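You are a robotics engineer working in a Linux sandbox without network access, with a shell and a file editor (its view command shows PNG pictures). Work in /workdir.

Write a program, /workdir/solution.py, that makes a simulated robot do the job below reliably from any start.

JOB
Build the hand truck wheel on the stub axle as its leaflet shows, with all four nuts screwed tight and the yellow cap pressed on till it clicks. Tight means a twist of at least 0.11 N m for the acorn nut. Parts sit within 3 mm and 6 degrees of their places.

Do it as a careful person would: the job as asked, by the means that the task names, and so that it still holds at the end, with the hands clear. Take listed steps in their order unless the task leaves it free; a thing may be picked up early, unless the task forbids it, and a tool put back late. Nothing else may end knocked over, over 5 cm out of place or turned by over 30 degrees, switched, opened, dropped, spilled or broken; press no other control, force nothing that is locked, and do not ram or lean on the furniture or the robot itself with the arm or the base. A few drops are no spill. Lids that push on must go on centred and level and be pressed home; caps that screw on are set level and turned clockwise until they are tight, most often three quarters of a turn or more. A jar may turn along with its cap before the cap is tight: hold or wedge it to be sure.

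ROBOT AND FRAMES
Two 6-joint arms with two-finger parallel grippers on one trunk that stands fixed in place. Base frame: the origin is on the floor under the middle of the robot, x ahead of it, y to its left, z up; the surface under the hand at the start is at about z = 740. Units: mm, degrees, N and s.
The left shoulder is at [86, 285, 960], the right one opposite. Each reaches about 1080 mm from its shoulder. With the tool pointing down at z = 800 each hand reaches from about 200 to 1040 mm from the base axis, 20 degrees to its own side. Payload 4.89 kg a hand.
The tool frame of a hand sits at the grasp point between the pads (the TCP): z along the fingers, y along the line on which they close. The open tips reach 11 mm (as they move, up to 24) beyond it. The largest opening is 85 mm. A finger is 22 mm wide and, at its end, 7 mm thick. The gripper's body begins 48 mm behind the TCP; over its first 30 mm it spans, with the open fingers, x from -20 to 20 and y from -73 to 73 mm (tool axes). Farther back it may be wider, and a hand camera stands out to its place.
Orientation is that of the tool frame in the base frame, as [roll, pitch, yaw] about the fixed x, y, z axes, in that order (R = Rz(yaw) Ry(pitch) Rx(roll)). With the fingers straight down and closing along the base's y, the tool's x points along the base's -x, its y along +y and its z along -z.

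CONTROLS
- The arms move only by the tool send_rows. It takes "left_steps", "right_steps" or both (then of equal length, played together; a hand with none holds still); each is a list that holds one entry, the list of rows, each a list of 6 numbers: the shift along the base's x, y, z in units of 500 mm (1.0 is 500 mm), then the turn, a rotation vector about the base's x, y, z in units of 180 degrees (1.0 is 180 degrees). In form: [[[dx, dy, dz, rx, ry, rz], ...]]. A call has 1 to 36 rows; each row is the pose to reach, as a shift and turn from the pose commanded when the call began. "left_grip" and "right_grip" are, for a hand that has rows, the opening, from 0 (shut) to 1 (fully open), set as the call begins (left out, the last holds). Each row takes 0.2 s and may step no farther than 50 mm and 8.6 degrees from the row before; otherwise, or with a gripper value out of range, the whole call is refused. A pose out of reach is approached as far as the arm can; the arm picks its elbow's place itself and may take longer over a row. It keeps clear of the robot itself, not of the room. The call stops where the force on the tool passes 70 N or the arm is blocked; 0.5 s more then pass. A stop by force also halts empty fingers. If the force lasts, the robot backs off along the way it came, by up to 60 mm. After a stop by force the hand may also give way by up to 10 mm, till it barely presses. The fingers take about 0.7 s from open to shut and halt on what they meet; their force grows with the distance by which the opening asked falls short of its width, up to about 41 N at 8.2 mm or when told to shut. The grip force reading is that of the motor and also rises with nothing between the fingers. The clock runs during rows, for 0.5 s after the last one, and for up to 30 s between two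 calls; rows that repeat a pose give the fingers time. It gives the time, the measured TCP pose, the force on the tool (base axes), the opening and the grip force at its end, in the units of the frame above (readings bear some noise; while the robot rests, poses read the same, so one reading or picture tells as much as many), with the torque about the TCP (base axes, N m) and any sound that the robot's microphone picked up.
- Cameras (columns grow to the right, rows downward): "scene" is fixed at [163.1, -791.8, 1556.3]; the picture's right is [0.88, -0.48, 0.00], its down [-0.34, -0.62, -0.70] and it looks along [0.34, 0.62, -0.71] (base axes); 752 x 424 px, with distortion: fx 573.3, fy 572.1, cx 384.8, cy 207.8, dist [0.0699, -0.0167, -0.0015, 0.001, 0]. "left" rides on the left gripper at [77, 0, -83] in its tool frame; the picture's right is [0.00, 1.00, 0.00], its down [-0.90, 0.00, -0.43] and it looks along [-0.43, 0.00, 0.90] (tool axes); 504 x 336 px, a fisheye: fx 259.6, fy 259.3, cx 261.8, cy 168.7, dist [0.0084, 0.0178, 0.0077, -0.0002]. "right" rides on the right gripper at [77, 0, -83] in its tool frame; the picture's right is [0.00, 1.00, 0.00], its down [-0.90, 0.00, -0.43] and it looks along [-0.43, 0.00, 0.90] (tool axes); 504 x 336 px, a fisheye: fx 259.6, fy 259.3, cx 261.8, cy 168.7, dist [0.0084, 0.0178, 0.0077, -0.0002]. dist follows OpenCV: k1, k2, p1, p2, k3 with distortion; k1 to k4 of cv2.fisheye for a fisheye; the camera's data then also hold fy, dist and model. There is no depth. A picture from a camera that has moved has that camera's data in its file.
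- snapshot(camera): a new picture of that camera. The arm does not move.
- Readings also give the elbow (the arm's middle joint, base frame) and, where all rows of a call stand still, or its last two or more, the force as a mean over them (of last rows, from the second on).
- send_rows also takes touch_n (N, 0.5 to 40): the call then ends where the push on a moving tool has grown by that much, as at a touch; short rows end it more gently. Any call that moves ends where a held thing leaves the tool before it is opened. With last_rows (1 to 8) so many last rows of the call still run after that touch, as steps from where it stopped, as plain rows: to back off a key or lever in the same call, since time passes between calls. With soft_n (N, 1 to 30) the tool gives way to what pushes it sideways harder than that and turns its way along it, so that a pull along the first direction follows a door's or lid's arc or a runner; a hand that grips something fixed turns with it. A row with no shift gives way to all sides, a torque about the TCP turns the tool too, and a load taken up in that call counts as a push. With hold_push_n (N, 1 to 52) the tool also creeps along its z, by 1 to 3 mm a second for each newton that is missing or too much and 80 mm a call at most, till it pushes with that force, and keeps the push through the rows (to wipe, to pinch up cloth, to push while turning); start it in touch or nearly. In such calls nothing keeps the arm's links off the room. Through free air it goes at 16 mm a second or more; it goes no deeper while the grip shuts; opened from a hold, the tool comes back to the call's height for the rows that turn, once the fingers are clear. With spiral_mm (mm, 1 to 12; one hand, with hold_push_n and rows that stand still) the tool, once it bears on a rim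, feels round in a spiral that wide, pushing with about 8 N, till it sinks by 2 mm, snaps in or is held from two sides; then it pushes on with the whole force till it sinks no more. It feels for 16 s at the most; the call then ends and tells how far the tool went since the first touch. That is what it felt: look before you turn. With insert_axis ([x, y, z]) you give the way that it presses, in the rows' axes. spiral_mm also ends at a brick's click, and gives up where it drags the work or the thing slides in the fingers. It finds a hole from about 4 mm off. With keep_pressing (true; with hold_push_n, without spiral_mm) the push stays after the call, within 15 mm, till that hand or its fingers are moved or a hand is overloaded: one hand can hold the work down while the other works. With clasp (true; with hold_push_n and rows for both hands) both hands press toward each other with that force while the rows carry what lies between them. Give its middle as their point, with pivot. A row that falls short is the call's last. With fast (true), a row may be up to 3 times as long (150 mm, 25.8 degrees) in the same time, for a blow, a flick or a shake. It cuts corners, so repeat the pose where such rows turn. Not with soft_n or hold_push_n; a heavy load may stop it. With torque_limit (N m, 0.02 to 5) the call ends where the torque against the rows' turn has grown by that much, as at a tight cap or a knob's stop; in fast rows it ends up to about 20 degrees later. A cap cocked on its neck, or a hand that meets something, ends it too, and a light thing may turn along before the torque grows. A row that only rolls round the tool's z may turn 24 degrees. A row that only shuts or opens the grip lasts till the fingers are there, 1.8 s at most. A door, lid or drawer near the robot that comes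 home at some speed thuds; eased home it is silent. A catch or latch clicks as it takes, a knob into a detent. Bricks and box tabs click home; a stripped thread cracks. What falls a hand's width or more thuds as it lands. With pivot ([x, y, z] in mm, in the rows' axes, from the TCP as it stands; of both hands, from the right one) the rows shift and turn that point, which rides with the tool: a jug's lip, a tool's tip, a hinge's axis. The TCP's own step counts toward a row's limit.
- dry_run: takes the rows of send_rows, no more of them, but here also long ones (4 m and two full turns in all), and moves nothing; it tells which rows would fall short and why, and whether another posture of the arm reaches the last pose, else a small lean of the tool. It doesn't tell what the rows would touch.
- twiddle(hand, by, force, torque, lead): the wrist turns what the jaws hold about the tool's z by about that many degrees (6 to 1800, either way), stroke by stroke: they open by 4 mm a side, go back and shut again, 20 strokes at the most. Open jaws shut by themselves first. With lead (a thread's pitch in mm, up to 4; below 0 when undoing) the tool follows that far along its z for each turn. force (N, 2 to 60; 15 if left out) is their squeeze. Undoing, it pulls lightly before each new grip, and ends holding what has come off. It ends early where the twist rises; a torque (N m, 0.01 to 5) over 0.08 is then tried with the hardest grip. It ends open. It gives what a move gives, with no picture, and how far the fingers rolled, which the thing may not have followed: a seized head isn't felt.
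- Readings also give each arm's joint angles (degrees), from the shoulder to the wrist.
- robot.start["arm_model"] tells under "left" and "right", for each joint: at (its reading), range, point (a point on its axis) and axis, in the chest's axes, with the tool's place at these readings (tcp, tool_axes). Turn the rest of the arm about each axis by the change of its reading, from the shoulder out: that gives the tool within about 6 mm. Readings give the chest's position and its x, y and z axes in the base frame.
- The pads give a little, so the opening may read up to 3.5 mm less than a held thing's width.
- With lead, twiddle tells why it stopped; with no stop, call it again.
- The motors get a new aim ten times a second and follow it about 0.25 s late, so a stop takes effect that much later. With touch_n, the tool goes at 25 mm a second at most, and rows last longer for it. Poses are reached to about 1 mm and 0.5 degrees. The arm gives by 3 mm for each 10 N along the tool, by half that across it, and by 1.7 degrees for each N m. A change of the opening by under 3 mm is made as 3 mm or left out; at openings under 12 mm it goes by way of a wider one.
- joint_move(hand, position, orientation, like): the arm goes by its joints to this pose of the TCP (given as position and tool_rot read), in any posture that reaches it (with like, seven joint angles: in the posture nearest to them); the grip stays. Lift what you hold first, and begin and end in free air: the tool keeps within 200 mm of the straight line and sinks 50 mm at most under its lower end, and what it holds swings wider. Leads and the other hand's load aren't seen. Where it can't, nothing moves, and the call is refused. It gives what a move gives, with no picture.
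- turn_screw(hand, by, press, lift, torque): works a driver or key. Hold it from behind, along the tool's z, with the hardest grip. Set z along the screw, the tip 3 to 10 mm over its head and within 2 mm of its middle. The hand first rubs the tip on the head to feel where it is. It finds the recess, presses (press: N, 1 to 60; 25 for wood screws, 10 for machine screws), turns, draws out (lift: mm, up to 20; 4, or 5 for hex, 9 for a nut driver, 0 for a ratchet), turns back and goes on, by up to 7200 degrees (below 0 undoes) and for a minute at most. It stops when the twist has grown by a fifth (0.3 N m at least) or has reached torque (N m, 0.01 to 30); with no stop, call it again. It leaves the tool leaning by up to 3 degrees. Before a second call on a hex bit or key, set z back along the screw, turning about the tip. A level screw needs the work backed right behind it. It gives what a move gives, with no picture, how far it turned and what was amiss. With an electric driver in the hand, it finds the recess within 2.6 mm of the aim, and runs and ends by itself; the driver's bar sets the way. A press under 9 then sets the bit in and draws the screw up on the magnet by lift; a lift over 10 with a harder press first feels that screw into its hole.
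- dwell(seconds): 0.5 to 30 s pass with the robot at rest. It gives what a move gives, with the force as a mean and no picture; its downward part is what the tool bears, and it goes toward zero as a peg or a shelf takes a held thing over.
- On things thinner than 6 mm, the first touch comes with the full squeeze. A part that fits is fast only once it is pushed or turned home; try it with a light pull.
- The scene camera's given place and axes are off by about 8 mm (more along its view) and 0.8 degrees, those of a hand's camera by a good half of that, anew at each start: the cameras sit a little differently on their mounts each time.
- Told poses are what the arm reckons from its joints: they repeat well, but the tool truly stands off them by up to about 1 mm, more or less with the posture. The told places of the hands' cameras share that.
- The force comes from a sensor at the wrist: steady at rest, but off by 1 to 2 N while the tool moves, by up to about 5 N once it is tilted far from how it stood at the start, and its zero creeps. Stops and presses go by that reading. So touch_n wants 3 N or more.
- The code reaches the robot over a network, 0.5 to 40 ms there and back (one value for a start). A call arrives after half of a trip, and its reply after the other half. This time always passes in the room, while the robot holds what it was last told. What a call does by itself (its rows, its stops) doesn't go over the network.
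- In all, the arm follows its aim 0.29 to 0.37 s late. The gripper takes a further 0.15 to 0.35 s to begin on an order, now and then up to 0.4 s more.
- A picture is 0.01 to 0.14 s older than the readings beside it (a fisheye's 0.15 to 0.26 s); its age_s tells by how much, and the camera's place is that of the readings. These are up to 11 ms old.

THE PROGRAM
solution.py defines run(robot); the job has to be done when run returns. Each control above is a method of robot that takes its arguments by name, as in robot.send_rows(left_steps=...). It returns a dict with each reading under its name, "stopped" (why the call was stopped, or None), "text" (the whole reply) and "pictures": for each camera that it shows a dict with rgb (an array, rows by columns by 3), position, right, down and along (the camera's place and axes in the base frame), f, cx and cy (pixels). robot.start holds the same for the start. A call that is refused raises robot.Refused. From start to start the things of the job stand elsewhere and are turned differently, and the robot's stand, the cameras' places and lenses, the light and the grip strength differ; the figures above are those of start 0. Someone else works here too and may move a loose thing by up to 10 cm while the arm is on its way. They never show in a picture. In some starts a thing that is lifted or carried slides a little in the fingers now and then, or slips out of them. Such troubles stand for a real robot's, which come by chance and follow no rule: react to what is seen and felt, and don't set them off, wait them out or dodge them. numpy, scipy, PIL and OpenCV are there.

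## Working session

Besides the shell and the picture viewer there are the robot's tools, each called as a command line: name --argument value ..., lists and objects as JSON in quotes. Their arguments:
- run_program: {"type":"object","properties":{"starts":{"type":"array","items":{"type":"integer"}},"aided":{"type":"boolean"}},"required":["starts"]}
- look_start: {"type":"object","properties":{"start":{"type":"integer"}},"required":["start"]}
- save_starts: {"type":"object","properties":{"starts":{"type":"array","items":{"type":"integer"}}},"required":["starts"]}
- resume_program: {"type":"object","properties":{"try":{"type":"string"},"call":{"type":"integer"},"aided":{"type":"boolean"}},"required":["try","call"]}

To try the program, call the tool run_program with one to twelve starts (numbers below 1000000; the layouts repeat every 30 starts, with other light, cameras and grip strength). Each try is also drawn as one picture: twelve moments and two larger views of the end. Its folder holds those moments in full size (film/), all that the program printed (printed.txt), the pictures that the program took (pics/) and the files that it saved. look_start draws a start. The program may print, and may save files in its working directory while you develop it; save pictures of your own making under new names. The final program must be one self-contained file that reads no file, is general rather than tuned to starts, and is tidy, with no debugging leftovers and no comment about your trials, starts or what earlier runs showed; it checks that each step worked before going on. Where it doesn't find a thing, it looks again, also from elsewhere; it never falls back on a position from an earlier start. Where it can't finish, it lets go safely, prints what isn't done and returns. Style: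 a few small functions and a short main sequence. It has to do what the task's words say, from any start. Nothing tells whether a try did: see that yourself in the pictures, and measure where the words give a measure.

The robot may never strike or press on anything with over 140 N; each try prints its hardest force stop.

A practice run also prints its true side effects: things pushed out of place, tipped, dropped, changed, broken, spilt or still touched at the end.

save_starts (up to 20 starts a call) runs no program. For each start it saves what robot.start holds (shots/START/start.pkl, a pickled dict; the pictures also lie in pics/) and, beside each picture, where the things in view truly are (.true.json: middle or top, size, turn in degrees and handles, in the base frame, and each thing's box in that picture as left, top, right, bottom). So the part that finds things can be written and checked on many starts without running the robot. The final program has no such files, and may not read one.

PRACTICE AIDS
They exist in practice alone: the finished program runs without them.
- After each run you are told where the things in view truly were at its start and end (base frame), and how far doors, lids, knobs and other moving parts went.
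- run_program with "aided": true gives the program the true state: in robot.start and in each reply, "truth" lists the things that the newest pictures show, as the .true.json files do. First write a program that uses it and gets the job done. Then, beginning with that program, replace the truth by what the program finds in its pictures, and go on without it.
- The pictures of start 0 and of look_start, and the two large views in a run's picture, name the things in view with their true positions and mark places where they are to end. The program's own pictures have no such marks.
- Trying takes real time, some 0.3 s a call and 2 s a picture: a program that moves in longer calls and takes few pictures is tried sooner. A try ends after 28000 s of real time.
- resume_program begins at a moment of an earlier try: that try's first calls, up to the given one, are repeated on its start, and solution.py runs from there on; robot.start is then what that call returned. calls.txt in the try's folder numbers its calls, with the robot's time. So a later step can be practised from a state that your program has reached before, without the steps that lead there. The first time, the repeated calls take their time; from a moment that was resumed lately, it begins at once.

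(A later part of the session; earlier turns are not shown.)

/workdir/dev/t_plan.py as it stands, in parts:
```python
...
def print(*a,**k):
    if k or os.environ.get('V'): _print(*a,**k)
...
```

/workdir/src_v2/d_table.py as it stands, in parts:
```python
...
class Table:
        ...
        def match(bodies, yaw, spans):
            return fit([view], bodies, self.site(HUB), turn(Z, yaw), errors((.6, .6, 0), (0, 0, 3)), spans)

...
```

```bash
cd /workdir; for s in 37 43 44 45 46 47 48 50 51 52 53; do echo -n "$s: "; grep " WHEEL" runs/020_start$s/log.txt | sed -E 's/.*yaw (\S+) .*, (\S+)\)$/\1(\2)/' | tr '\n' ' '; echo; done; f=runs/020_start48/log.txt; n=$(grep -n "SCREWED" $f | tail -1 | cut -d: -f1); sed -n "$((n-14)),$((n+3))p" $f | cut -c1-180;  n=$(grep -n "SCREWED" $f | head -1 | cut -d: -f1); sed -n "$((n-14)),$((n+3))p" $f | cut -c1-180
```

```text
37: 0.3(0.0) 0.3(0.0) -0.0(0.0) 0.0(0.0) -0.3(0.0) -1.4(-2.0) -2.1(-2.0) -4.7(-5.0) -1.1(-1.0) 
43: -0.3(-1.0) -0.4(-1.0) -0.7(-1.0) -0.3(-1.0) -0.6(-1.0) -3.5(-4.0) -4.4(-5.0) -9.1(-8.0) -3.4(-3.0) 
44: -0.0(0.0) 0.1(0.0) -0.5(0.0) -0.5(0.0) -0.9(0.0) -17.9(-18.0) -11.3(-10.0) -6.0(-4.0) -2.3(-3.0) 
45: 0.1(0.0) 0.2(0.0) -0.1(0.0) -0.2(0.0) 0.5(0.0) -2.1(-2.0) -3.8(-3.0) -6.6(-6.0) -4.4(-3.0) 
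46: 0.3(0.0) 0.2(0.0) -0.2(0.0) 0.2(0.0) 0.0(0.0) -3.8(-4.0) -3.2(-3.0) -1.0(0.0) -1.8(-1.0) 
47: -0.1(0.0) -0.2(0.0) -0.9(-1.0) -0.8(-1.0) -0.3(-1.0) -1.7(-2.0) -5.3(-5.0) -5.1(-4.0) -1.4(-2.0) 
48: -0.1(0.0) -0.0(0.0) -1.0(-1.0) -1.1(-1.0) -0.9(-1.0) -1.9(-2.0) -7.1(-7.0) -4.3(-4.0) -4.1(-7.0) 
50: -0.1(0.0) 0.0(0.0) -0.5(0.0) -0.1(0.0) -0.0(0.0) -0.8(-1.0) -7.0(-7.0) -2.5(-2.0) -2.8(-3.0) 
51: -0.1(0.0) -0.1(0.0) -0.3(0.0) -0.5(0.0) 0.4(0.0) -7.2(-7.0) -21.6(-21.0) -7.8(-7.0) -0.3(0.0) 
52: 0.1(0.0) 0.2(0.0) -0.2(0.0) 0.0(0.0) 0.1(0.0) -3.3(-3.0) -4.3(-4.0) -4.0(-2.0) -2.7(-3.0) 
53: -0.2(0.0) 0.1(0.0) 0.0(0.0) -0.2(0.0) -0.6(0.0) -0.6(-1.0) -6.7(-7.0) -3.2(-3.0) -2.9(-4.0) 
  640 t1027 r tighten.spin 1  p[ 686.8 -178.   844.5] F[-4.3 -0.3  0.5] Tz0.14 gap14.7 q[10, 34, 91, 125, 90, -57]   
  641 t1028 r tighten.spin 1  p[ 687.  -177.9  844.5] F[-3.8 -0.3  0.1] Tz0.12 gap14.7 q[10, 34, 91, 124, 90, -55]   
  642 t1029 r tighten.spin 1  p[ 687.3 -177.8  844.5] F[-3.1  0.6 -0.3] Tz0.08 gap14.7 q[10, 34, 91, 125, 90, -52]   
  643 t1030 r tighten.spin 1  p[ 687.3 -177.6  844.7] F[-2.7 -0.8  0.1] Tz0.1 gap14.7 q[10, 34, 91, 124, 90, -50]   
  644 t1031 r tighten.spin 1  p[ 687.2 -178.1  844.5] F[-3.4 -0.1  0.2] Tz0.09 gap14.7 q[10, 34, 91, 125, 90, -48]   
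  645 t1032 r screw_down.grip 1 {'grip': 21} p[ 688.  -177.4  844.8] F[-0.7  0.1 -0.4] Tz0.0 gap20.9 q[10, 34, 91, 125, 90, -47]   
  646 t1033 r screw_down.screw_down 1  p[ 688.  -177.4  844.8] F[-0.9  0.2 -0.3] Tz0.0 gap20.9 q[10, 34, 91, 125, 90, -47]   
  647 t1035 r screw_down.spin 6  p[ 688.4 -177.4  845.3] F[-0.5 -0.4 -0.3] Tz0.0 gap21.1 q[10, 34, 90, 124, 90, -167]   
  648 t1036 r screw_down.grip 1 {'grip': 0} p[ 688.6 -178.2  845.2] F[ 0.5 -2.6  0.4] Tz0.05 gap14.7 q[10, 34, 90, 124, 90, -167]   
  649 t1038 r screw_down.spin 36 {'torque_limit': 0.06} p[ 687.6 -178.3  844.5] F[-0.6 -0.6 -0.1] Tz0.0 gap13.2 q[10, 34, 91, 125, 90, -139] stopped in row 7 (right hand): the torq
  650 t1039 r tighten.spin 1  p[ 687.1 -179.1  844.7] F[-3.  -2.2 -0.4] Tz0.15 gap13.2 q[10, 34, 91, 124, 90, -137]   
  651 t1040 r tighten.spin 1  p[ 686.9 -179.5  844.7] F[-3.3 -3.6 -0.3] Tz0.19 gap13.2 q[10, 34, 90, 124, 91, -135]   
  652 t1041 r tighten.spin 1  p[ 687.1 -179.6  844.7] F[-3.9 -4.7  0.2] Tz0.23 gap13.6 q[10, 34, 90, 124, 91, -133]   
  653 t1042 r tighten.spin 1  p[ 687.6 -179.1  844.8] F[-1.6 -1.4  0. ] Tz0.08 gap13.6 q[10, 34, 91, 125, 90, -135]   
SCREWED 2373.027078459908
  654 t1043 r mount.straighten 4  p[ 689.9 -177.1  844.9] F[-3.4 -3.9 -0.1] Tz0.17 gap13.2 q[10, 35, 90, 124, 91, -139]   
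  655 t1045 r mount.grip 1 {'grip': 22} p[ 689.8 -177.2  844.8] F[-0.7  0.  -0.4] Tz0.0 gap22.9 q[10, 35, 90, 124, 91, -139]   
==== mount (Step(kind='washer', seat=79, entry=98, ledge=79, drive=0.0, stud=None),) call 655 t1045 cap[ 912. -455.]0.95 collar[ 908. -425.]0.36 collar[ 574. -229.]0.23 washer[ 832
  298 t439 r screw_down.grip 1 {'grip': 21} p[ 690.9 -121.9  844.5] F[-0.3  0.3 -0.3] Tz0.01 gap21.6 q[15, 37, 85, 122, 91, 166]   
  299 t440 r screw_down.screw_down 1  p[ 690.9 -121.9  844.5] F[-0.1  0.1  0. ] Tz0.0 gap21.6 q[15, 37, 86, 122, 91, 166]   
  300 t443 r screw_down.spin 13  p[ 690.8 -121.9  844.7] F[-0.5 -0.4 -0.2] Tz0.01 gap21.6 q[15, 37, 86, 123, 91, -134]   
  301 t444 r screw_down.grip 1 {'grip': 0} p[ 691.  -121.8  844.8] F[0.3 0.4 0.1] Tz0.02 gap12.8 q[15, 37, 86, 123, 91, -134]   
  302 t448 r screw_down.spin 36 {'torque_limit': 0.06} p[ 691.1 -121.2  845. ] F[-1.1  1.7  0. ] Tz-0.1 gap13.2 q[15, 37, 85, 122, 91, -70] stopped in row 13 (right hand): the torq
  303 t449 r tighten.spin 1  p[ 691.6 -121.6  845.1] F[ 1.1 -0.6 -0.2] Tz0.06 gap12.8 q[15, 37, 85, 122, 91, -68]   
  304 t450 r tighten.spin 1  p[ 692.  -121.9  844.8] F[ 1.4 -0.8 -0.1] Tz0.08 gap13.2 q[15, 37, 85, 122, 92, -66]   
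  305 t451 r tighten.spin 1  p[ 691.9 -121.7  844.8] F[ 2.2 -1.3  0. ] Tz0.12 gap13.2 q[15, 37, 85, 122, 92, -64]   
  306 t452 r tighten.spin 1  p[ 692.3 -121.8  844.8] F[ 3.1 -2.5 -0.4] Tz0.17 gap13.2 q[15, 37, 85, 122, 92, -61]   
  307 t452 r tighten.spin 1  p[ 692.3 -122.1  845. ] F[ 3.1 -1.9 -0.4] Tz0.16 gap13.2 q[15, 37, 85, 122, 92, -59]   
  308 t453 r tighten.spin 1  p[ 692.7 -122.3  844.9] F[ 3.5 -2.2 -0.2] Tz0.19 gap13.2 q[15, 37, 85, 122, 92, -56]   
  309 t454 r tighten.spin 1  p[ 692.8 -122.5  845. ] F[ 4.8 -3.3 -0.3] Tz0.23 gap13.2 q[15, 37, 85, 123, 92, -54]   
  310 t455 r tighten.spin 1  p[ 692.1 -121.8  845.1] F[ 3.8  0.4 -0.2] Tz0.1 gap13.2 q[15, 37, 86, 123, 91, -56]   
  311 t456 r tighten.spin 1  p[ 691.5 -121.5  845.2] F[1.9 1.5 0. ] Tz0.04 gap13.2 q[15, 37, 85, 122, 91, -58]   
SCREWED 2176.5279603021995
  312 t457 r mount.straighten 2  p[ 691.2 -121.   845.1] F[ 1.7 -0.3 -0.3] Tz0.08 gap13.2 q[15, 37, 86, 123, 92, -59]   
  313 t459 r mount.grip 1 {'grip': 22} p[ 691.2 -121.   845.1] F[-0.1  0.1 -0.2] Tz0.02 gap22.4 q[15, 37, 86, 123, 92, -59]   
==== mount (Step(kind='nut', seat=69.5, entry=85, ledge=0.0, drive=7.5, stud=2),) call 313 t459 cap[ 912. -455.]0.95 nut[910.  99.]0.85 nut[822. 121.]0.82 nut[796. 285.]0.69 collar
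```

```bash
cd /workdir; f=runs/020_start44/log.txt; n=$(grep -n "SCREWED" $f | head -1 | cut -d: -f1); sed -n "$((n-14)),$((n+2))p" $f | cut -c1-180; f=runs/020_start51/log.txt; n=$(grep -n "SCREWED" $f | sed -n 2p | cut -d: -f1); sed -n "$((n-45)),$((n+2))p" $f | cut -c1-180; cat runs/020_start48/printed.txt | head; ls runs/020_start48 runs/020_start48/film
```

```text
  425 t571 r screw_down.spin 36 {'torque_limit': 0.06} p[593.2  26.3 845.4] F[-1.4 -0.7  0.1] Tz-0.05 gap13.2 q[29, 36, 88, 125, 89, -88] stopped in row 8 (right hand): the torque 
  426 t572 r tighten.spin 1  p[593.7  26.  845.3] F[ 0.9 -1.9  0.7] Tz0.09 gap13.2 q[29, 36, 88, 125, 90, -86]   
  427 t573 r tighten.spin 1  p[593.9  26.3 845.4] F[ 2.5 -3.4  0.4] Tz0.15 gap13.2 q[29, 36, 88, 125, 90, -84]   
  428 t573 r tighten.spin 1  p[594.2  26.  845.6] F[ 4.6 -2.1  0.3] Tz0.18 gap13.7 q[29, 36, 88, 125, 89, -82]   
  429 t574 r tighten.spin 1  p[594.4  26.  845.7] F[ 4.6 -1.7  0.2] Tz0.18 gap13.7 q[29, 36, 87, 125, 90, -79]   
  430 t575 r tighten.spin 1  p[594.7  25.8 845.8] F[ 4.4 -1.4  0.5] Tz0.17 gap13.9 q[28, 36, 88, 125, 89, -76]   
  431 t576 r tighten.spin 1  p[594.9  26.3 845.9] F[ 4.6 -1.1  0.9] Tz0.16 gap13.9 q[28, 36, 87, 125, 89, -74]   
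  432 t577 r tighten.spin 1  p[595.6  25.9 845.8] F[ 7.5 -0.8  0.6] Tz0.19 gap13.9 q[28, 36, 88, 126, 90, -72]   
  433 t578 r tighten.spin 1  p[595.6  26.5 845.9] F[ 8.2 -1.1  0.5] Tz0.17 gap14.4 q[29, 36, 88, 125, 90, -69]   
  434 t579 r tighten.spin 1  p[596.1  26.8 846. ] F[6.6 1.  1.8] Tz0.18 gap14.4 q[28, 36, 87, 125, 89, -66]   
  435 t580 r tighten.spin 1  p[596.3  26.8 846.2] F[9.2 0.  0.5] Tz0.2 gap14.4 q[29, 36, 87, 125, 90, -64]   
  436 t580 r tighten.spin 1  p[595.8  27.2 846.3] F[7.8 2.4 1. ] Tz0.14 gap14.4 q[29, 36, 88, 125, 89, -66]   
  437 t581 r tighten.spin 1  p[595.3  27.5 846.3] F[7.  3.2 1.5] Tz0.12 gap13.9 q[29, 36, 88, 125, 89, -68]   
  438 t582 r tighten.spin 1  p[594.9  27.7 846.2] F[3.1 2.1 1. ] Tz0.06 gap13.9 q[29, 36, 87, 125, 89, -71]   
SCREWED 2390.5716566284923
  439 t583 r mount.straighten 2  p[594.5  27.9 846.1] F[4.8 1.  0.7] Tz0.1 gap13.7 q[29, 36, 88, 125, 89, -72]   
  440 t585 r mount.grip 1 {'grip': 22} p[594.6  28.  846.1] F[-1.  -0.3  0.3] Tz-0.01 gap21.6 q[29, 36, 87, 125, 89, -72]   
  707 t971 r tighten.spin 1  p[636.3 -22.9 844.6] F[-3.2  2.5  0.5] Tz0.12 gap13.2 q[23, 37, 86, 124, 89, 129]   
  708 t972 r tighten.spin 1  p[635.9 -22.4 844.6] F[-1.5  2.2 -0.6] Tz0.11 gap13.2 q[23, 37, 86, 124, 89, 132]   
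  709 t972 r tighten.spin 1  p[636.  -22.5 844.6] F[-3.   4.   0.5] Tz0.14 gap13.2 q[23, 37, 86, 124, 89, 134]   
  710 t973 r tighten.spin 1  p[635.9 -22.4 844.6] F[-3.5  3.7 -0.6] Tz0.16 gap13.2 q[23, 37, 86, 124, 89, 137]   
  711 t974 r tighten.spin 1  p[635.8 -22.2 844.5] F[-4.8  3.4  1.2] Tz0.19 gap13.2 q[23, 37, 86, 124, 89, 139]   
  712 t975 r tighten.spin 1  p[635.5 -21.9 844.5] F[-5.3  3.4 -0.1] Tz0.17 gap13.6 q[23, 37, 86, 124, 89, 142]   
  713 t976 r tighten.spin 1  p[635.3 -21.8 844.6] F[-4.4  3.7  0.1] Tz0.17 gap13.6 q[23, 37, 86, 124, 89, 144]   
  714 t977 r tighten.spin 1  p[635.1 -22.1 844.5] F[-5.   2.5 -0.4] Tz0.16 gap14.0 q[23, 37, 86, 124, 89, 147]   
  715 t978 r tighten.spin 1  p[635.4 -22.2 844.7] F[-5.5  2.4 -0.4] Tz0.19 gap14.0 q[23, 37, 86, 124, 89, 149]   
  716 t978 r tighten.spin 1  p[635.1 -22.3 844.7] F[-6.1  2.5  0.2] Tz0.14 gap14.4 q[23, 37, 86, 124, 89, 152]   
  717 t979 r tighten.spin 1  p[635.1 -22.6 844.5] F[-4.8  2.5  0. ] Tz0.15 gap14.4 q[23, 37, 86, 124, 89, 154]   
  718 t982 r screw_down.grip 1 {'grip': 21} p[635.1 -22.5 843.7] F[-0.8 -0.3  0.1] Tz-0.01 gap20.4 q[23, 37, 86, 124, 89, 154]   
  719 t983 r screw_down.screw_down 1  p[636.2 -22.4 844.4] F[-0.9  0.   0. ] Tz-0.02 gap20.4 q[23, 37, 86, 124, 89, 154]   
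  720 t986 r screw_down.spin 13  p[636.1 -22.5 844.4] F[-0.9  0.5 -0.2] Tz0.02 gap20.4 q[23, 37, 86, 124, 89, -145]   
  721 t987 r screw_down.grip 1 {'grip': 0} p[636.1 -22.6 844.4] F[-0.6  0.4  0.3] Tz0.02 gap14.4 q[23, 37, 86, 124, 89, -145]   
  722 t988 r screw_down.spin 36 {'torque_limit': 0.06} p[635.7 -22.  844.1] F[-0.5  0.3  0. ] Tz0.01 gap14.4 q[23, 37, 86, 124, 89, -142] stopped in row 3 (right hand): the torque 
  723 t989 r tighten.spin 1  p[635.2 -21.1 844.2] F[-1.   1.6 -0.2] Tz0.08 gap14.4 q[23, 37, 86, 124, 89, -140]   
  724 t990 r tighten.spin 1  p[635.4 -21.3 844.3] F[-1.2  3.9  0.2] Tz0.11 gap14.8 q[23, 37, 86, 124, 89, -138]   
  725 t991 r tighten.spin 1  p[635.4 -21.3 844.2] F[-1.5  3.6  0. ] Tz0.14 gap14.8 q[23, 37, 86, 124, 89, -135]   
  726 t992 r tighten.spin 1  p[635.3 -21.4 844.2] F[-0.8  3.2  0.3] Tz0.1 gap14.8 q[23, 37, 86, 124, 89, -133]   
  727 t992 r tighten.spin 1  p[635.4 -21.5 844.2] F[-0.5  3.2  0. ] Tz0.1 gap14.8 q[23, 37, 86, 124, 89, -130]   
  728 t993 r tighten.spin 1  p[635.5 -21.4 844.3] F[-1.   1.6  0.4] Tz0.05 gap14.8 q[23, 37, 86, 124, 89, -127]   
  729 t995 r screw_down.grip 1 {'grip': 21} p[635.2 -22.4 844.3] F[-0.7 -0.2 -0.2] Tz-0.01 gap20.8 q[23, 37, 86, 124, 89, -127]   
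  730 t996 r screw_down.screw_down 1  p[636.4 -23.5 845.5] F[-1.4  0.2 -0.6] Tz-0.03 gap20.8 q[23, 37, 86, 124, 89, -127]   
  731 t997 r screw_down.spin 1  p[636.4 -23.5 845.5] F[-1.3  0.2 -0.6] Tz-0.02 gap20.8 q[23, 37, 86, 124, 89, -127]   
  732 t998 r screw_down.grip 1 {'grip': 0} p[636.7 -23.1 845.6] F[ 0.2  1.7 -0.1] Tz0.01 gap14.8 q[23, 37, 86, 124, 89, -128]   
  733 t999 r screw_down.spin 36 {'torque_limit': 0.06} p[637.1 -23.6 845.6] F[ 1.1 -1.2  0.6] Tz-0.08 gap14.8 q[23, 37, 86, 123, 89, -124] stopped in row 3 (right hand): the torque
  734 t1000 r tighten.spin 1  p[636.6 -22.7 845.7] F[-0.2 -0.3  0.8] Tz0.0 gap14.8 q[23, 37, 86, 123, 89, -122]   
  735 t1001 r tighten.spin 1  p[636.6 -22.6 845.8] F[-0.9  0.   0.1] Tz0.03 gap14.8 q[23, 37, 86, 123, 89, -120]   
  736 t1002 r tighten.spin 1  p[636.5 -22.6 845.9] F[-1.   0.5 -0.4] Tz0.01 gap14.8 q[23, 37, 86, 123, 89, -117]   
  737 t1003 r tighten.spin 1  p[636.4 -22.6 845.9] F[-0.9  0.   0.5] Tz0.02 gap14.8 q[23, 37, 86, 123, 89, -114]   
  738 t1004 r tighten.spin 1  p[636.3 -22.7 846. ] F[-1.5 -0.3  0.9] Tz0.0 gap14.8 q[23, 37, 86, 123, 89, -112]   
  739 t1005 r screw_down.grip 1 {'grip': 21} p[636.3 -22.7 846. ] F[-1.2  0.   0.9] Tz-0.01 gap20.8 q[23, 37, 86, 123, 89, -112]   
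  740 t1006 r screw_down.screw_down 1  p[636.2 -22.9 844.9] F[-0.9  0.1  0.6] Tz-0.01 gap20.8 q[23, 37, 86, 124, 89, -112]   
  741 t1006 r screw_down.spin 1  p[636.2 -22.8 844.9] F[-0.9 -0.2  0.4] Tz-0.01 gap20.8 q[23, 37, 86, 124, 89, -112]   
  742 t1008 r screw_down.grip 1 {'grip': 0} p[636.2 -22.9 845. ] F[-0.9  0.   0.4] Tz-0.01 gap14.8 q[23, 37, 86, 124, 89, -112]   
  743 t1010 r screw_down.spin 36 {'torque_limit': 0.06} p[634.6 -22.9 845.5] F[-1.4 -0.5 -0.3] Tz-0.04 gap12.8 q[23, 37, 86, 123, 89, -89] stopped in row 6 (right hand): the torque
  744 t1010 r tighten.spin 1  p[634.4 -22.7 845.5] F[-2.2  0.8 -0.5] Tz0.04 gap12.8 q[23, 37, 86, 123, 89, -87]   
  745 t1011 r tighten.spin 1  p[633.9 -22.4 845.4] F[-3.9 -0.1  0.5] Tz0.11 gap13.2 q[23, 37, 86, 123, 89, -84]   
  746 t1012 r tighten.spin 1  p[633.4 -22.3 845.4] F[-5.1  0.1  0.7] Tz0.11 gap13.2 q[23, 37, 86, 123, 89, -82]   
  747 t1013 r tighten.spin 1  p[632.9 -21.9 845.3] F[-5.3  0.8  0.4] Tz0.13 gap13.2 q[23, 37, 86, 123, 89, -79]   
  748 t1014 r tighten.spin 1  p[632.6 -22.3 845.4] F[-7.   1.1  1.2] Tz0.17 gap13.6 q[23, 37, 86, 123, 89, -77]   
  749 t1015 r tighten.spin 1  p[632.2 -22.2 845.1] F[-8.6 -0.6  1.8] Tz0.21 gap13.6 q[23, 37, 86, 123, 88, -74]   
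  750 t1016 r tighten.spin 1  p[632.7 -22.3 845.3] F[-6.6 -0.5  1. ] Tz0.09 gap13.6 q[23, 37, 86, 123, 89, -77]   
  751 t1016 r tighten.spin 1  p[633.2 -22.7 845.3] F[-6.  -0.7  0.9] Tz0.07 gap13.2 q[23, 37, 86, 123, 89, -79]   
SCREWED 2261.589889474189
  752 t1018 r mount.straighten 5  p[636.  -26.4 845.3] F[-6.7 -0.8  1. ] Tz0.13 gap13.2 q[23, 37, 86, 123, 89, -87]   
  753 t1020 r mount.grip 1 {'grip': 22} p[636.  -26.5 845.3] F[-0.8 -0.5 -0.1] Tz0.0 gap22.4 q[23, 37, 86, 123, 89, -87]   
[304] the nut slipped out of the fingers
[1102] The wheel is built.
runs/020_start48:
calls.txt
film
film.png
log.txt
looks.pkl
pics
printed.txt
solution.py
states.pkl

runs/020_start48/film:
00_0s.png
01_38s.png
02_80s.png
03_133s.png
04_193s.png
05_274s.png
06_377s.png
07_524s.png
08_683s.png
09_846s.png
10_990s.png
11_1101s.png
```

```bash
cd /workdir; cat > dev/t_tight.py <<'E'
import re,glob,sys
for f in sorted(sum((glob.glob(f'runs/{a}*/log.txt') for a in sys.argv[1:]),[])):
    seq=[];print(f[5:16])
    for l in open(f):
        m=re.match(r'  \d+ t\d+ r (\S+) .*Tz(\S+) gap(\S+)',l)
        if m and m[1]=='tighten.spin': seq.append(f"{float(m[2])*100:.0f}"+('^' if float(m[3])>13.8 else ''))
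        if m and m[1]=='screw_down.grip' and "'grip': 0" in l: g=f'[{m[3]} {float(m[2])*100:.0f}]'
        if m and m[1]=='screw_down.spin' and 'stopped' in l: seq.append(g)
        if l.startswith('SCREWED'): print('    ',' '.join(seq),'=',l.split()[1][:4]); seq=[]
E
python3 dev/t_tight.py 020 018 | cut -c1-260; grep -h grip_force runs/020_start44/calls.txt | head -3; head -c 600 runs/020_start44/calls.txt
```

```text
018_start54
     [12.8 1] 7 9 12 10 16 17 21 26 3 = 2179
     [13.2 1] 5 5 9 12 14 14 17 21 23 7 = 2180
     [13.2 1] 6 8 10 12 18 19 21 5 = 2179
     [12.8 1] 8 9 16 18 17 22 22 27 12 3 = 2179
018_start59
     [12.7 2] 5 13 10 16 17 16 18 28 12 1 = 2173
     [12.7 0] 3 9 9 13 14 17 20 23 7 = 2178
     [12.7 2] 8 5 8 12 15 18 21 19 24 5 = 2178
     [12.7 5] 7 14 10 18 19 20 26 11 = 2179
020_start37
     [13.2 2] 6 10 8 14 13 15 19 21 3 = 2180
     [12.8 0] 1 0 4 1 [12.8 0] 3 9 17 16 16 21 26 13 1 = 2175
     [13.2 3] 3 8 18 14 18 26 8 = 2184
     [13.2 3] 4 13 12 13 16 20 25 6 = 2179
020_start43
     [13.1 0] 2 3 2 3 [12.8 2] 5 9 13 14 14 16 22 7 = 2180
     [13.1 -1] 4 4 3 5 3 [13.1 0] 2 2 2 3 [13.1 0] 3 4 5 4 [13.1 0] 7 10 8 11 10 14 12 13 16 18 20 27 16 5 = 2189
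     [13.1 0] 4 4 4 4 [13.1 -1] 6 8 9 11 12 13 13 13 14 15 15 21 21 28 [13.1 9] 16 27 12 5 = 2198
     [12.8 0] 1 2 1 2 [12.8 -2] 0 1 1 -1 [12.8 -2] 4 4 8 13 13 16 21 0 = 2177
020_start44
     [13.2 1] 4 8 9 12 14 14 16 15 12^ 13^ 14^ 13^ 12^ 11^ [14.9 3] 4^ 6^ 9^ 6^ 7^ 4^ 3^ [14.9 -1] 6 14 15 16 16^ 16^ 15^ 15^ 13^ 11^ 13^ 14^ 11^ 13^ [14.9 1] 8 12 16 17 17^ 13^ 15^ 14^ 14^ 16^ 14^ 16^ 14^ 16^ [15.1 0] 9 15 18 18 17^ 16^ 19^ 17^ 18^ 20^ 14^ 12
     [13.2 -2] 4 5 7 12 12 14 12 16 17 14^ 14^ 14^ 12^ 11^ [14.9 3] 9^ 10^ 6^ 8^ 5^ 4^ [14.9 0] 8 14 18 17 16^ 15^ 14^ 11^ 12^ 12^ 12^ 8^ 9^ 8^ [14.9 1] 9 16 16 15 13^ 12^ 14^ 14^ 13^ 12^ 11^ 9^ 9^ 7^ [14.9 1] 10 16 18 19 15^ 15^ 13^ 14^ 13^ 11^ 9^ 9^ 10^ 6^ [
     [12.7 -2] 3 4 9 11 10 14 14 17 18 17 16^ 15^ 15^ 13^ [14.4 5] 10^ 12^ 10^ 10^ 11^ 9^ 8^ 7^ 6^ 5^ -2^ [14.4 -3] 9 14 19 20 19^ 19^ 16^ 13^ 13^ 13^ 11^ 8^ 8^ 7^ [14.9 1] 12 15 20 17 18^ 18^ 15^ 14^ 13^ 9^ 11^ 9^ 8^ 6^ [14.9 4] 13 17 20 9 6 = 2367
     [13.2 2] 3 11 14 14 20 6 = 2182
020_start45
     [13.1 3] 5 6 8 11 13 15 17 20 24 11 1 = 2176
     [13.1 1] 4 6 6 7 12 14 17 17 21 22 26 13 9 = 2197
     [13.1 2] 7 11 17 17 18 19 23 11 2 = 2183
     [12.8 -1] 3 4 6 9 8 15 16 17 19 18 21 12 6 = 2181
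020_start46
     [12.8 -2] 2 8 8 11 14 14 19 1 = 2178
     [12.8 -2] 2 7 9 7 12 14 19 7 -8 = 2176
     [12.8 -3] -3 4 10 12 13 15 20 8 -4 = 2173
     [13.3 -2] 0 5 10 11 13 16 19 7 -8 = 2177
020_start47
     [12.9 -2] 2 6 10 14 14 18 18 22 9 0 = 2180
     [13.3 -5] 1 3 6 7 12 14 19 11 -4 = 2176
     [12.9 -5] 2 4 7 6 13 8 15 18 0 = 2182
     [12.9 -3] 2 -1 4 6 12 12 14 16 22 7 -8 = 2181
020_start48
     [12.8 2] 6 8 12 17 16 19 23 10 4 = 2176
     [12.8 1] 6 7 10 13 14 15 18 22 7 = 2179
     [13.2 0] 5 7 6 13 14 16 17 22 6 = 2179
     [12.8 2] 5 9 11 15 16 18 19 19 17^ 18^ 16^ 16^ 15^ 12^ [14.7 6] 6^ 9^ 9^ 7^ 7^ 5^ 2^ [14.7 2] 9 16 19 17 20^ 17^ 15^ 14^ 13^ 12^ 12^ 11^ 9^ 7^ [14.7 1] 13 16 18 21 19 15^ 16^ 16^ 14^ 14^ 12^ 8^ 10^ 9^ [14.7 5] 15 19 23 8 = 2373
020_start49
020_start50
     [12.8 0] 4 7 5 11 10 14 13 18 22 8 -2 = 2177
     [12.8 -3] 5 6 7 8 15 17 16 18 8 -4 = 2182
     [12.8 0] 2 2 1 0 [12.8 2] 6 8 12 13 15 19 18 23 12 4 = 2181
     [12.8 2] 4 3 -1 1 [12.8 -2] 1 1 2 0 [13.2 -2] 4 5 8 12 15 18 19 20 24 8 = 2182
020_start51
     [13.2 2] 4 5 6 12 10 14 20 19 17 19^ 17^ 15^ 16^ 15^ [14.8 6] 8^ 9^ 9^ 11^ 6^ 8^ 3^ [14.8 4] 10 16 19 18 19^ 17^ 16^ 17^ 14^ 14^ 14^ 15^ 14^ 14^ [14.8 2] 10 18 18 20 19^ 20^ 20^ 19^ 20^ 18^ 18^ 17^ 19^ 16^ [14.8 -4] -2^ -3^ -5^ -5 [13.2 -4] 10 18 21 11 3 
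     [13.2 1] 6 5 5 12 11 14 16 19 17 17 16^ 19^ 14^ 15^ [14.4 2] 8^ 11^ 14^ 10^ 10^ 5^ [14.8 1] 0^ 3^ 1^ 2^ 0^ [14.8 -1] 4 11 11 13 17 21 9 7 = 2261
     [12.8 -1] 3 5 10 8 10 13 18 16 23 7 = 2183
     [13.2 2] 5 8 14 18 17 18 22 11 -1 = 2177
020_start52
     [12.8 0] 5 4 6 7 14 16 16 17 19 21 10 -1 = 2179
     [12.8 0] 5 5 10 12 15 17 17 22 23 12 2 = 2180
     [13.1 0] 5 11 16 17 19 22 6 = 2180
     [12.8 1] 7 5 12 14 18 18 22 6 = 2181
020_start53
     [12.9 0] 2 6 7 12 14 16 17 22 11 -3 = 2192
     [13.3 -3] 2 5 8 7 12 15 18 19 21 5 = 2199
     [13.3 2] 0 9 15 15 18 19 22 1 = 2180
     [12.9 -2] -2 0 1 1 [12.9 -2] 0 2 3 2 4 1 [12.9 -1] 3 3 11 8 10 14 16 16 23 10 -3 = 2182
1 0.1 s dry_run
2 2.7 s send_rows
3 2.8 s dry_run
4 4.6 s send_rows
5 4.6 s snapshot
6 4.8 s dry_run
7 8.1 s send_rows
8 8.1 s dry_run
9 10.5 s send_rows
10 10.5 s snapshot
11 10.6 s dry_run
12 12.8 s send_rows
13 12.8 s snapshot
14 12.9 s dry_run
15 15.6 s send_rows
16 15.6 s dry_run
17 18.1 s send_rows
18 18.1 s snapshot
19 18.1 s dry_run
20 20.4 s send_rows
21 20.4 s snapshot
22 20.4 s dry_run
23 23.5 s send_rows
24 23.5 s snapshot
25 23.6 s dry_run
26 25.8 s send_rows
27 25.8 s snapshot
28 25.9 s dry_run
29 29.0 s send_rows
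30 29.0 s snapshot
31 29.0 s dry_run
32 31.3 s send_rows
33 31.3 s
```

View /workdir/runs/020_start48/film.png

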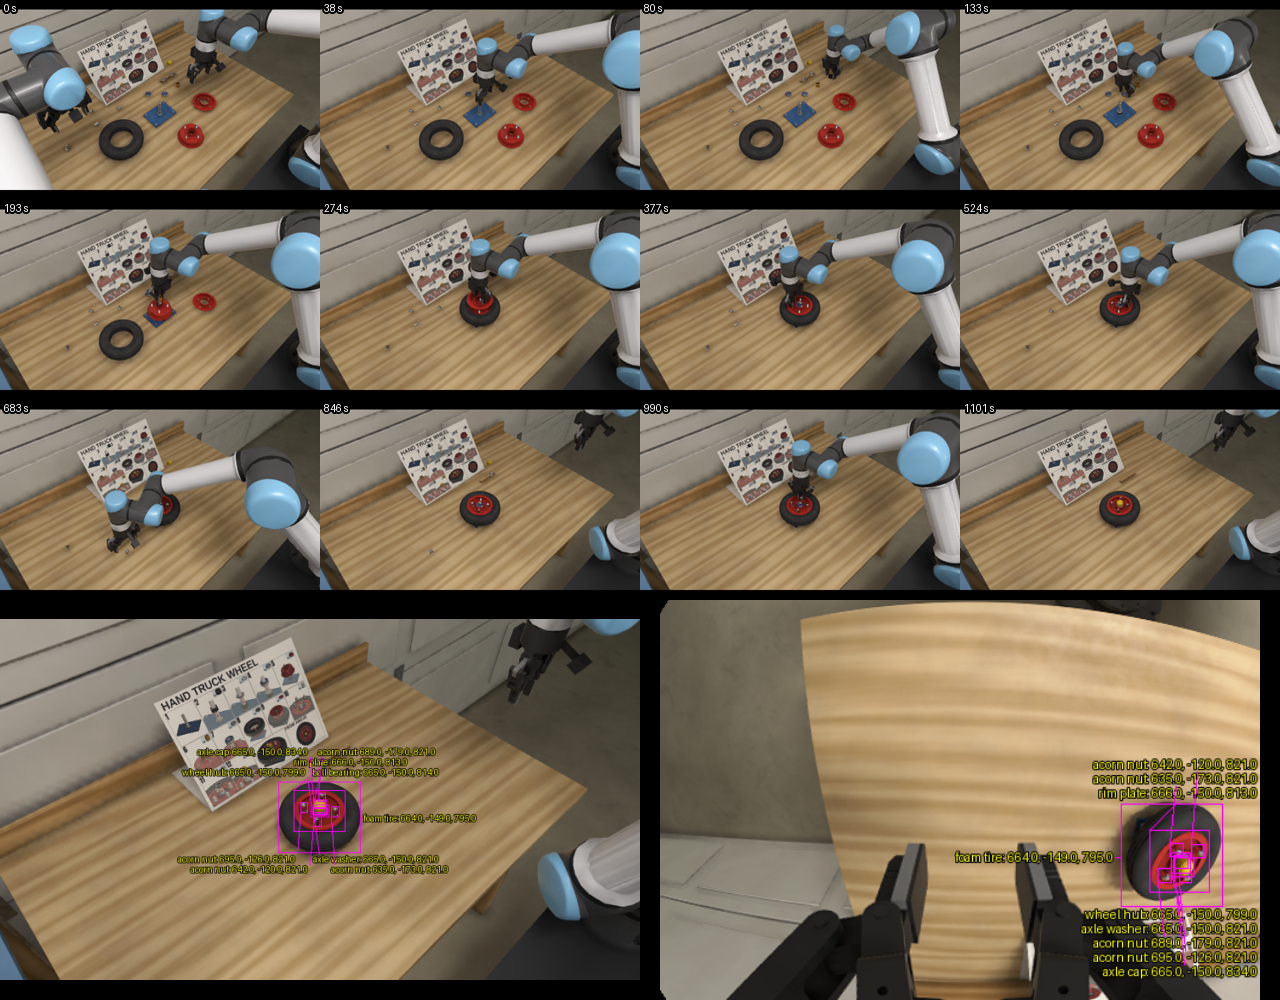

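```bash
cd /workdir; for r in 020_start49 018_start54; do f=runs/$r/log.txt; grep -n -E "MEASURE.*washer c.*tilt (3|4|5)[0-9]\..*true tilt [3-6]|missed the washer" $f | head -5 | cut -c1-200; n=$(grep -n -m1 -E "MEASURE.*washer c.*true tilt [3-6][0-9]" $f | cut -d: -f1); sed -n "$((n)),$((n+32))p" $f | cut -c1-200; done
```

```text
653: MEASURE #688 merit 17.5 sharp 1.53 washer c[ 721.81 -443.74  752.39] tilt 47.6 yaw 179.7 dir -0 | err [ 0.81  2.26 -0.61] true tilt 49 yaw -87.0
663:!!! the fingers missed the washer
668: MEASURE #701 merit 23.8 sharp 2.05 washer c[ 714.86 -441.28  750.04] tilt 35.6 yaw 179.9 dir 0 | err [0.86 1.72 0.04] true tilt 32 yaw -86.0
 MEASURE #688 merit 17.5 sharp 1.53 washer c[ 721.81 -443.74  752.39] tilt 47.6 yaw 179.7 dir -0 | err [ 0.81  2.26 -0.61] true tilt 49 yaw -87.0
 MEASURE #688 merit 9.5 sharp 0.86 nut c[ 726.99 -435.67  751.57] tilt 91.4 yaw -128.5 dir -41 | err [ 135.99 -209.67  -69.43] true tilt 0 yaw -139.0
 FIT recognise #688 moved [-0.1  -0.05  0.  ] turned [ 0.   -0.    0.43] len 544 sharp 1.53 washer c[ 721.71 -443.8   752.83] tilt 47.6 yaw -179.9 dir 0 | err [ 0.71  2.2  -0.17] true tilt 49 yaw -87.
TAKE washer [ 721.71 -443.8   752.83] aside=False
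  689 DRY right hand would fall short: row 11, 12, 13, 14, 15, 16, 17, 18 (row 11: joint 6 at its end (1 is at the shoulder); short by 1.0 mm and 102.0 degrees; another posture of the arm reaches the 
  690 DRY right hand would fall short: row 11, 12, 13, 14, 15, 16, 17, 18 (row 11: joint 6 at its end (1 is at the shoulder); short by 1.0 mm and 102.0 degrees; another posture of the arm reaches the 
  692 t1118 r go.travel 9 {'fast': True, 'grip': 43} p[ 717.5 -443.6  797.3] F[ 1.5  0.9 -0.4] Tz-0.01 gap43.6 q[-16, 34, 109, 160, 85, -15]   
  693 t1120 r take.lower 7 {'touch_n': 6} p[ 717.9 -443.8  774.3] F[0.4 0.8 3.2] Tz0.01 gap43.6 q[-16, 37, 109, 163, 85, -15]   
  694 t1122 r take.grip 1 {'grip': 0} p[ 717.6 -443.3  777.8] F[-0.7  3.1 10.5] Tz0.0 gap0.0 q[-16, 36, 109, 163, 85, -15]   
  695 t1124 r take.grip 1 {'grip': 43} p[ 717.4 -443.4  778.3] F[ 1.1  1.1 -1.1] Tz-0.05 gap42.8 q[-16, 36, 109, 163, 85, -15]   
!!! the fingers missed the washer
EXAMINE washer [ 721.71 -443.8   752.83] 1.00 for washer
  697 t1126 r go.travel 1  p[ 717.6 -443.2  795.4] F[ 0.7  0.9 -1.3] Tz-0.06 gap42.8 q[-16, 34, 109, 160, 85, -15]   
  698 t1128 r go.travel 7 {'fast': True, 'grip': 85} p[ 721.9 -444.2  829.4] F[ 0.2  0.9 -0.7] Tz-0.01 gap84.8 q[-14, 34, 94, 128, 90, -59]   
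  700 t1129 r look_at.spin 4  p[ 721.9 -444.3  829.3] F[ 0.6  1.1 -1.2] Tz-0.02 gap84.8 q[-14, 34, 94, 128, 90, 31]   
 MEASURE #701 merit 23.8 sharp 2.05 washer c[ 714.86 -441.28  750.04] tilt 35.6 yaw 179.9 dir 0 | err [0.86 1.72 0.04] true tilt 32 yaw -86.0
 MEASURE #701 merit 12.2 sharp 1.02 nut c[ 715.67 -431.41  759.3 ] tilt 92.6 yaw 167.1 dir -107 | err [ 124.67 -205.41  -61.7 ] true tilt 0 yaw -139.0
 FIT recognise #701 moved [-0.12 -0.02  0.  ] turned [-0.    0.   -0.04] len 568 sharp 2.04 washer c[ 714.74 -441.3   750.53] tilt 35.6 yaw 179.8 dir -0 | err [0.74 1.7  0.53] true tilt 32 yaw -86.0
TAKE washer [ 714.74 -441.3   750.53] aside=False
  703 t1133 r go.travel 8 {'fast': True, 'grip': 43} p[ 703.5 -441.6  791.4] F[ 2.4  1.4 -0.9] Tz-0.1 gap42.8 q[-18, 38, 121, 193, 80, -15]   
  704 t1135 r take.lower 7 {'touch_n': 6} p[ 703.4 -441.7  766.4] F[ 2.2  0.6 -0.6] Tz-0.02 gap42.8 q[-18, 41, 121, 196, 80, -15]   
  705 t1137 r take.grip 1 {'grip': 0} p[ 702.8 -441.8  767.3] F[1.  0.6 2.5] Tz-0.14 gap31.6 q[-18, 41, 121, 196, 80, -15]   
  707 t1141 r go.travel 19  p[ 564.7 -198.   874.8] F[ 0.8  0.4 -0.9] Tz0.03 gap31.6 q[10, 18, 111, 129, 90, -80]   
 FIT aim #708 moved [-0.24  0.13 -0.25] turned [-1.07  0.    0.  ] len 306 sharp 1.80 washer c[ 564.43 -197.88  853.97] tilt 1.2 yaw 89.9 dir -95 | err [-0.57  2.12 -0.03] true tilt 3 yaw 5.0
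  709 t1142 r mount.aim 1  p[ 565.5 -198.8  875.5] F[ 0.8  0.4 -1. ] Tz0.02 gap31.6 q[9, 18, 111, 129, 89, -81]   
  710 t1145 r slip_on.lower 12 {'touch_n': 7} p[ 565.2 -198.4  855.9] F[-1.9  2.9 -2.2] Tz0.0 gap31.6 q[9, 20, 112, 132, 89, -81] stopped in row 9 (right hand): the force on the tool changed by as muc
  711 t1163 r mount.slip_on 1 {'hold_push_n': 10, 'spiral_mm': 4} p[ 564.5 -200.4  842.3] F[ 0.3 -1.4  5. ] Tz0.0 gap29.5 q[9, 21, 113, 133, 90, -81]   
   SPIRAL ['the right tool went since the first touch: [-0.3, -2.1, 0.1]', 'chest position: [-0.3, -0.1, 960.0]', 'chest axes: [[1.0, 0.0, 0.0001], [0.0, 1.0, 0.0], [-0.0001, 0.0, 1.0]]']
  712 t1165 r mount.grip 1 {'grip': 41} p[ 564.3 -200.5  842.3] F[ 0.4  0.7 -0.4] Tz0.0 gap40.8 q[9, 21, 113, 133, 90, -81]   
  714 t1166 r go.travel 1  p[ 564.  -199.8  875.7] F[ 0.4  0.7 -1.5] Tz0.0 gap40.8 q[9, 18, 111, 128, 90, -82]   
  715 t1168 r go.travel 5 {'fast': True, 'grip': 85} p[ 565.5 -198.2  877. ] F[ 0.5  1.  -1. ] Tz0.0 gap84.8 q[10, 18, 111, 128, 90, -81]   
 WHEEL #716 True [ 565.37 -196.72  740.  ] yaw -1.6 ([565.0, -199.0, 799.0], -1.0)
 FIT is_on #716 moved [-0.27  0.15  1.18] turned [-0.63  0.69 -0.  ] len 316 sharp 1.68 washer c[ 564.9  -197.89  821.68] tilt 0.9 yaw -1.6 dir -138 | err [-0.1   1.11  0.68] true tilt 0 yaw 23.0sed: -e expression #1, char 5: invalid usage of line address 0
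```

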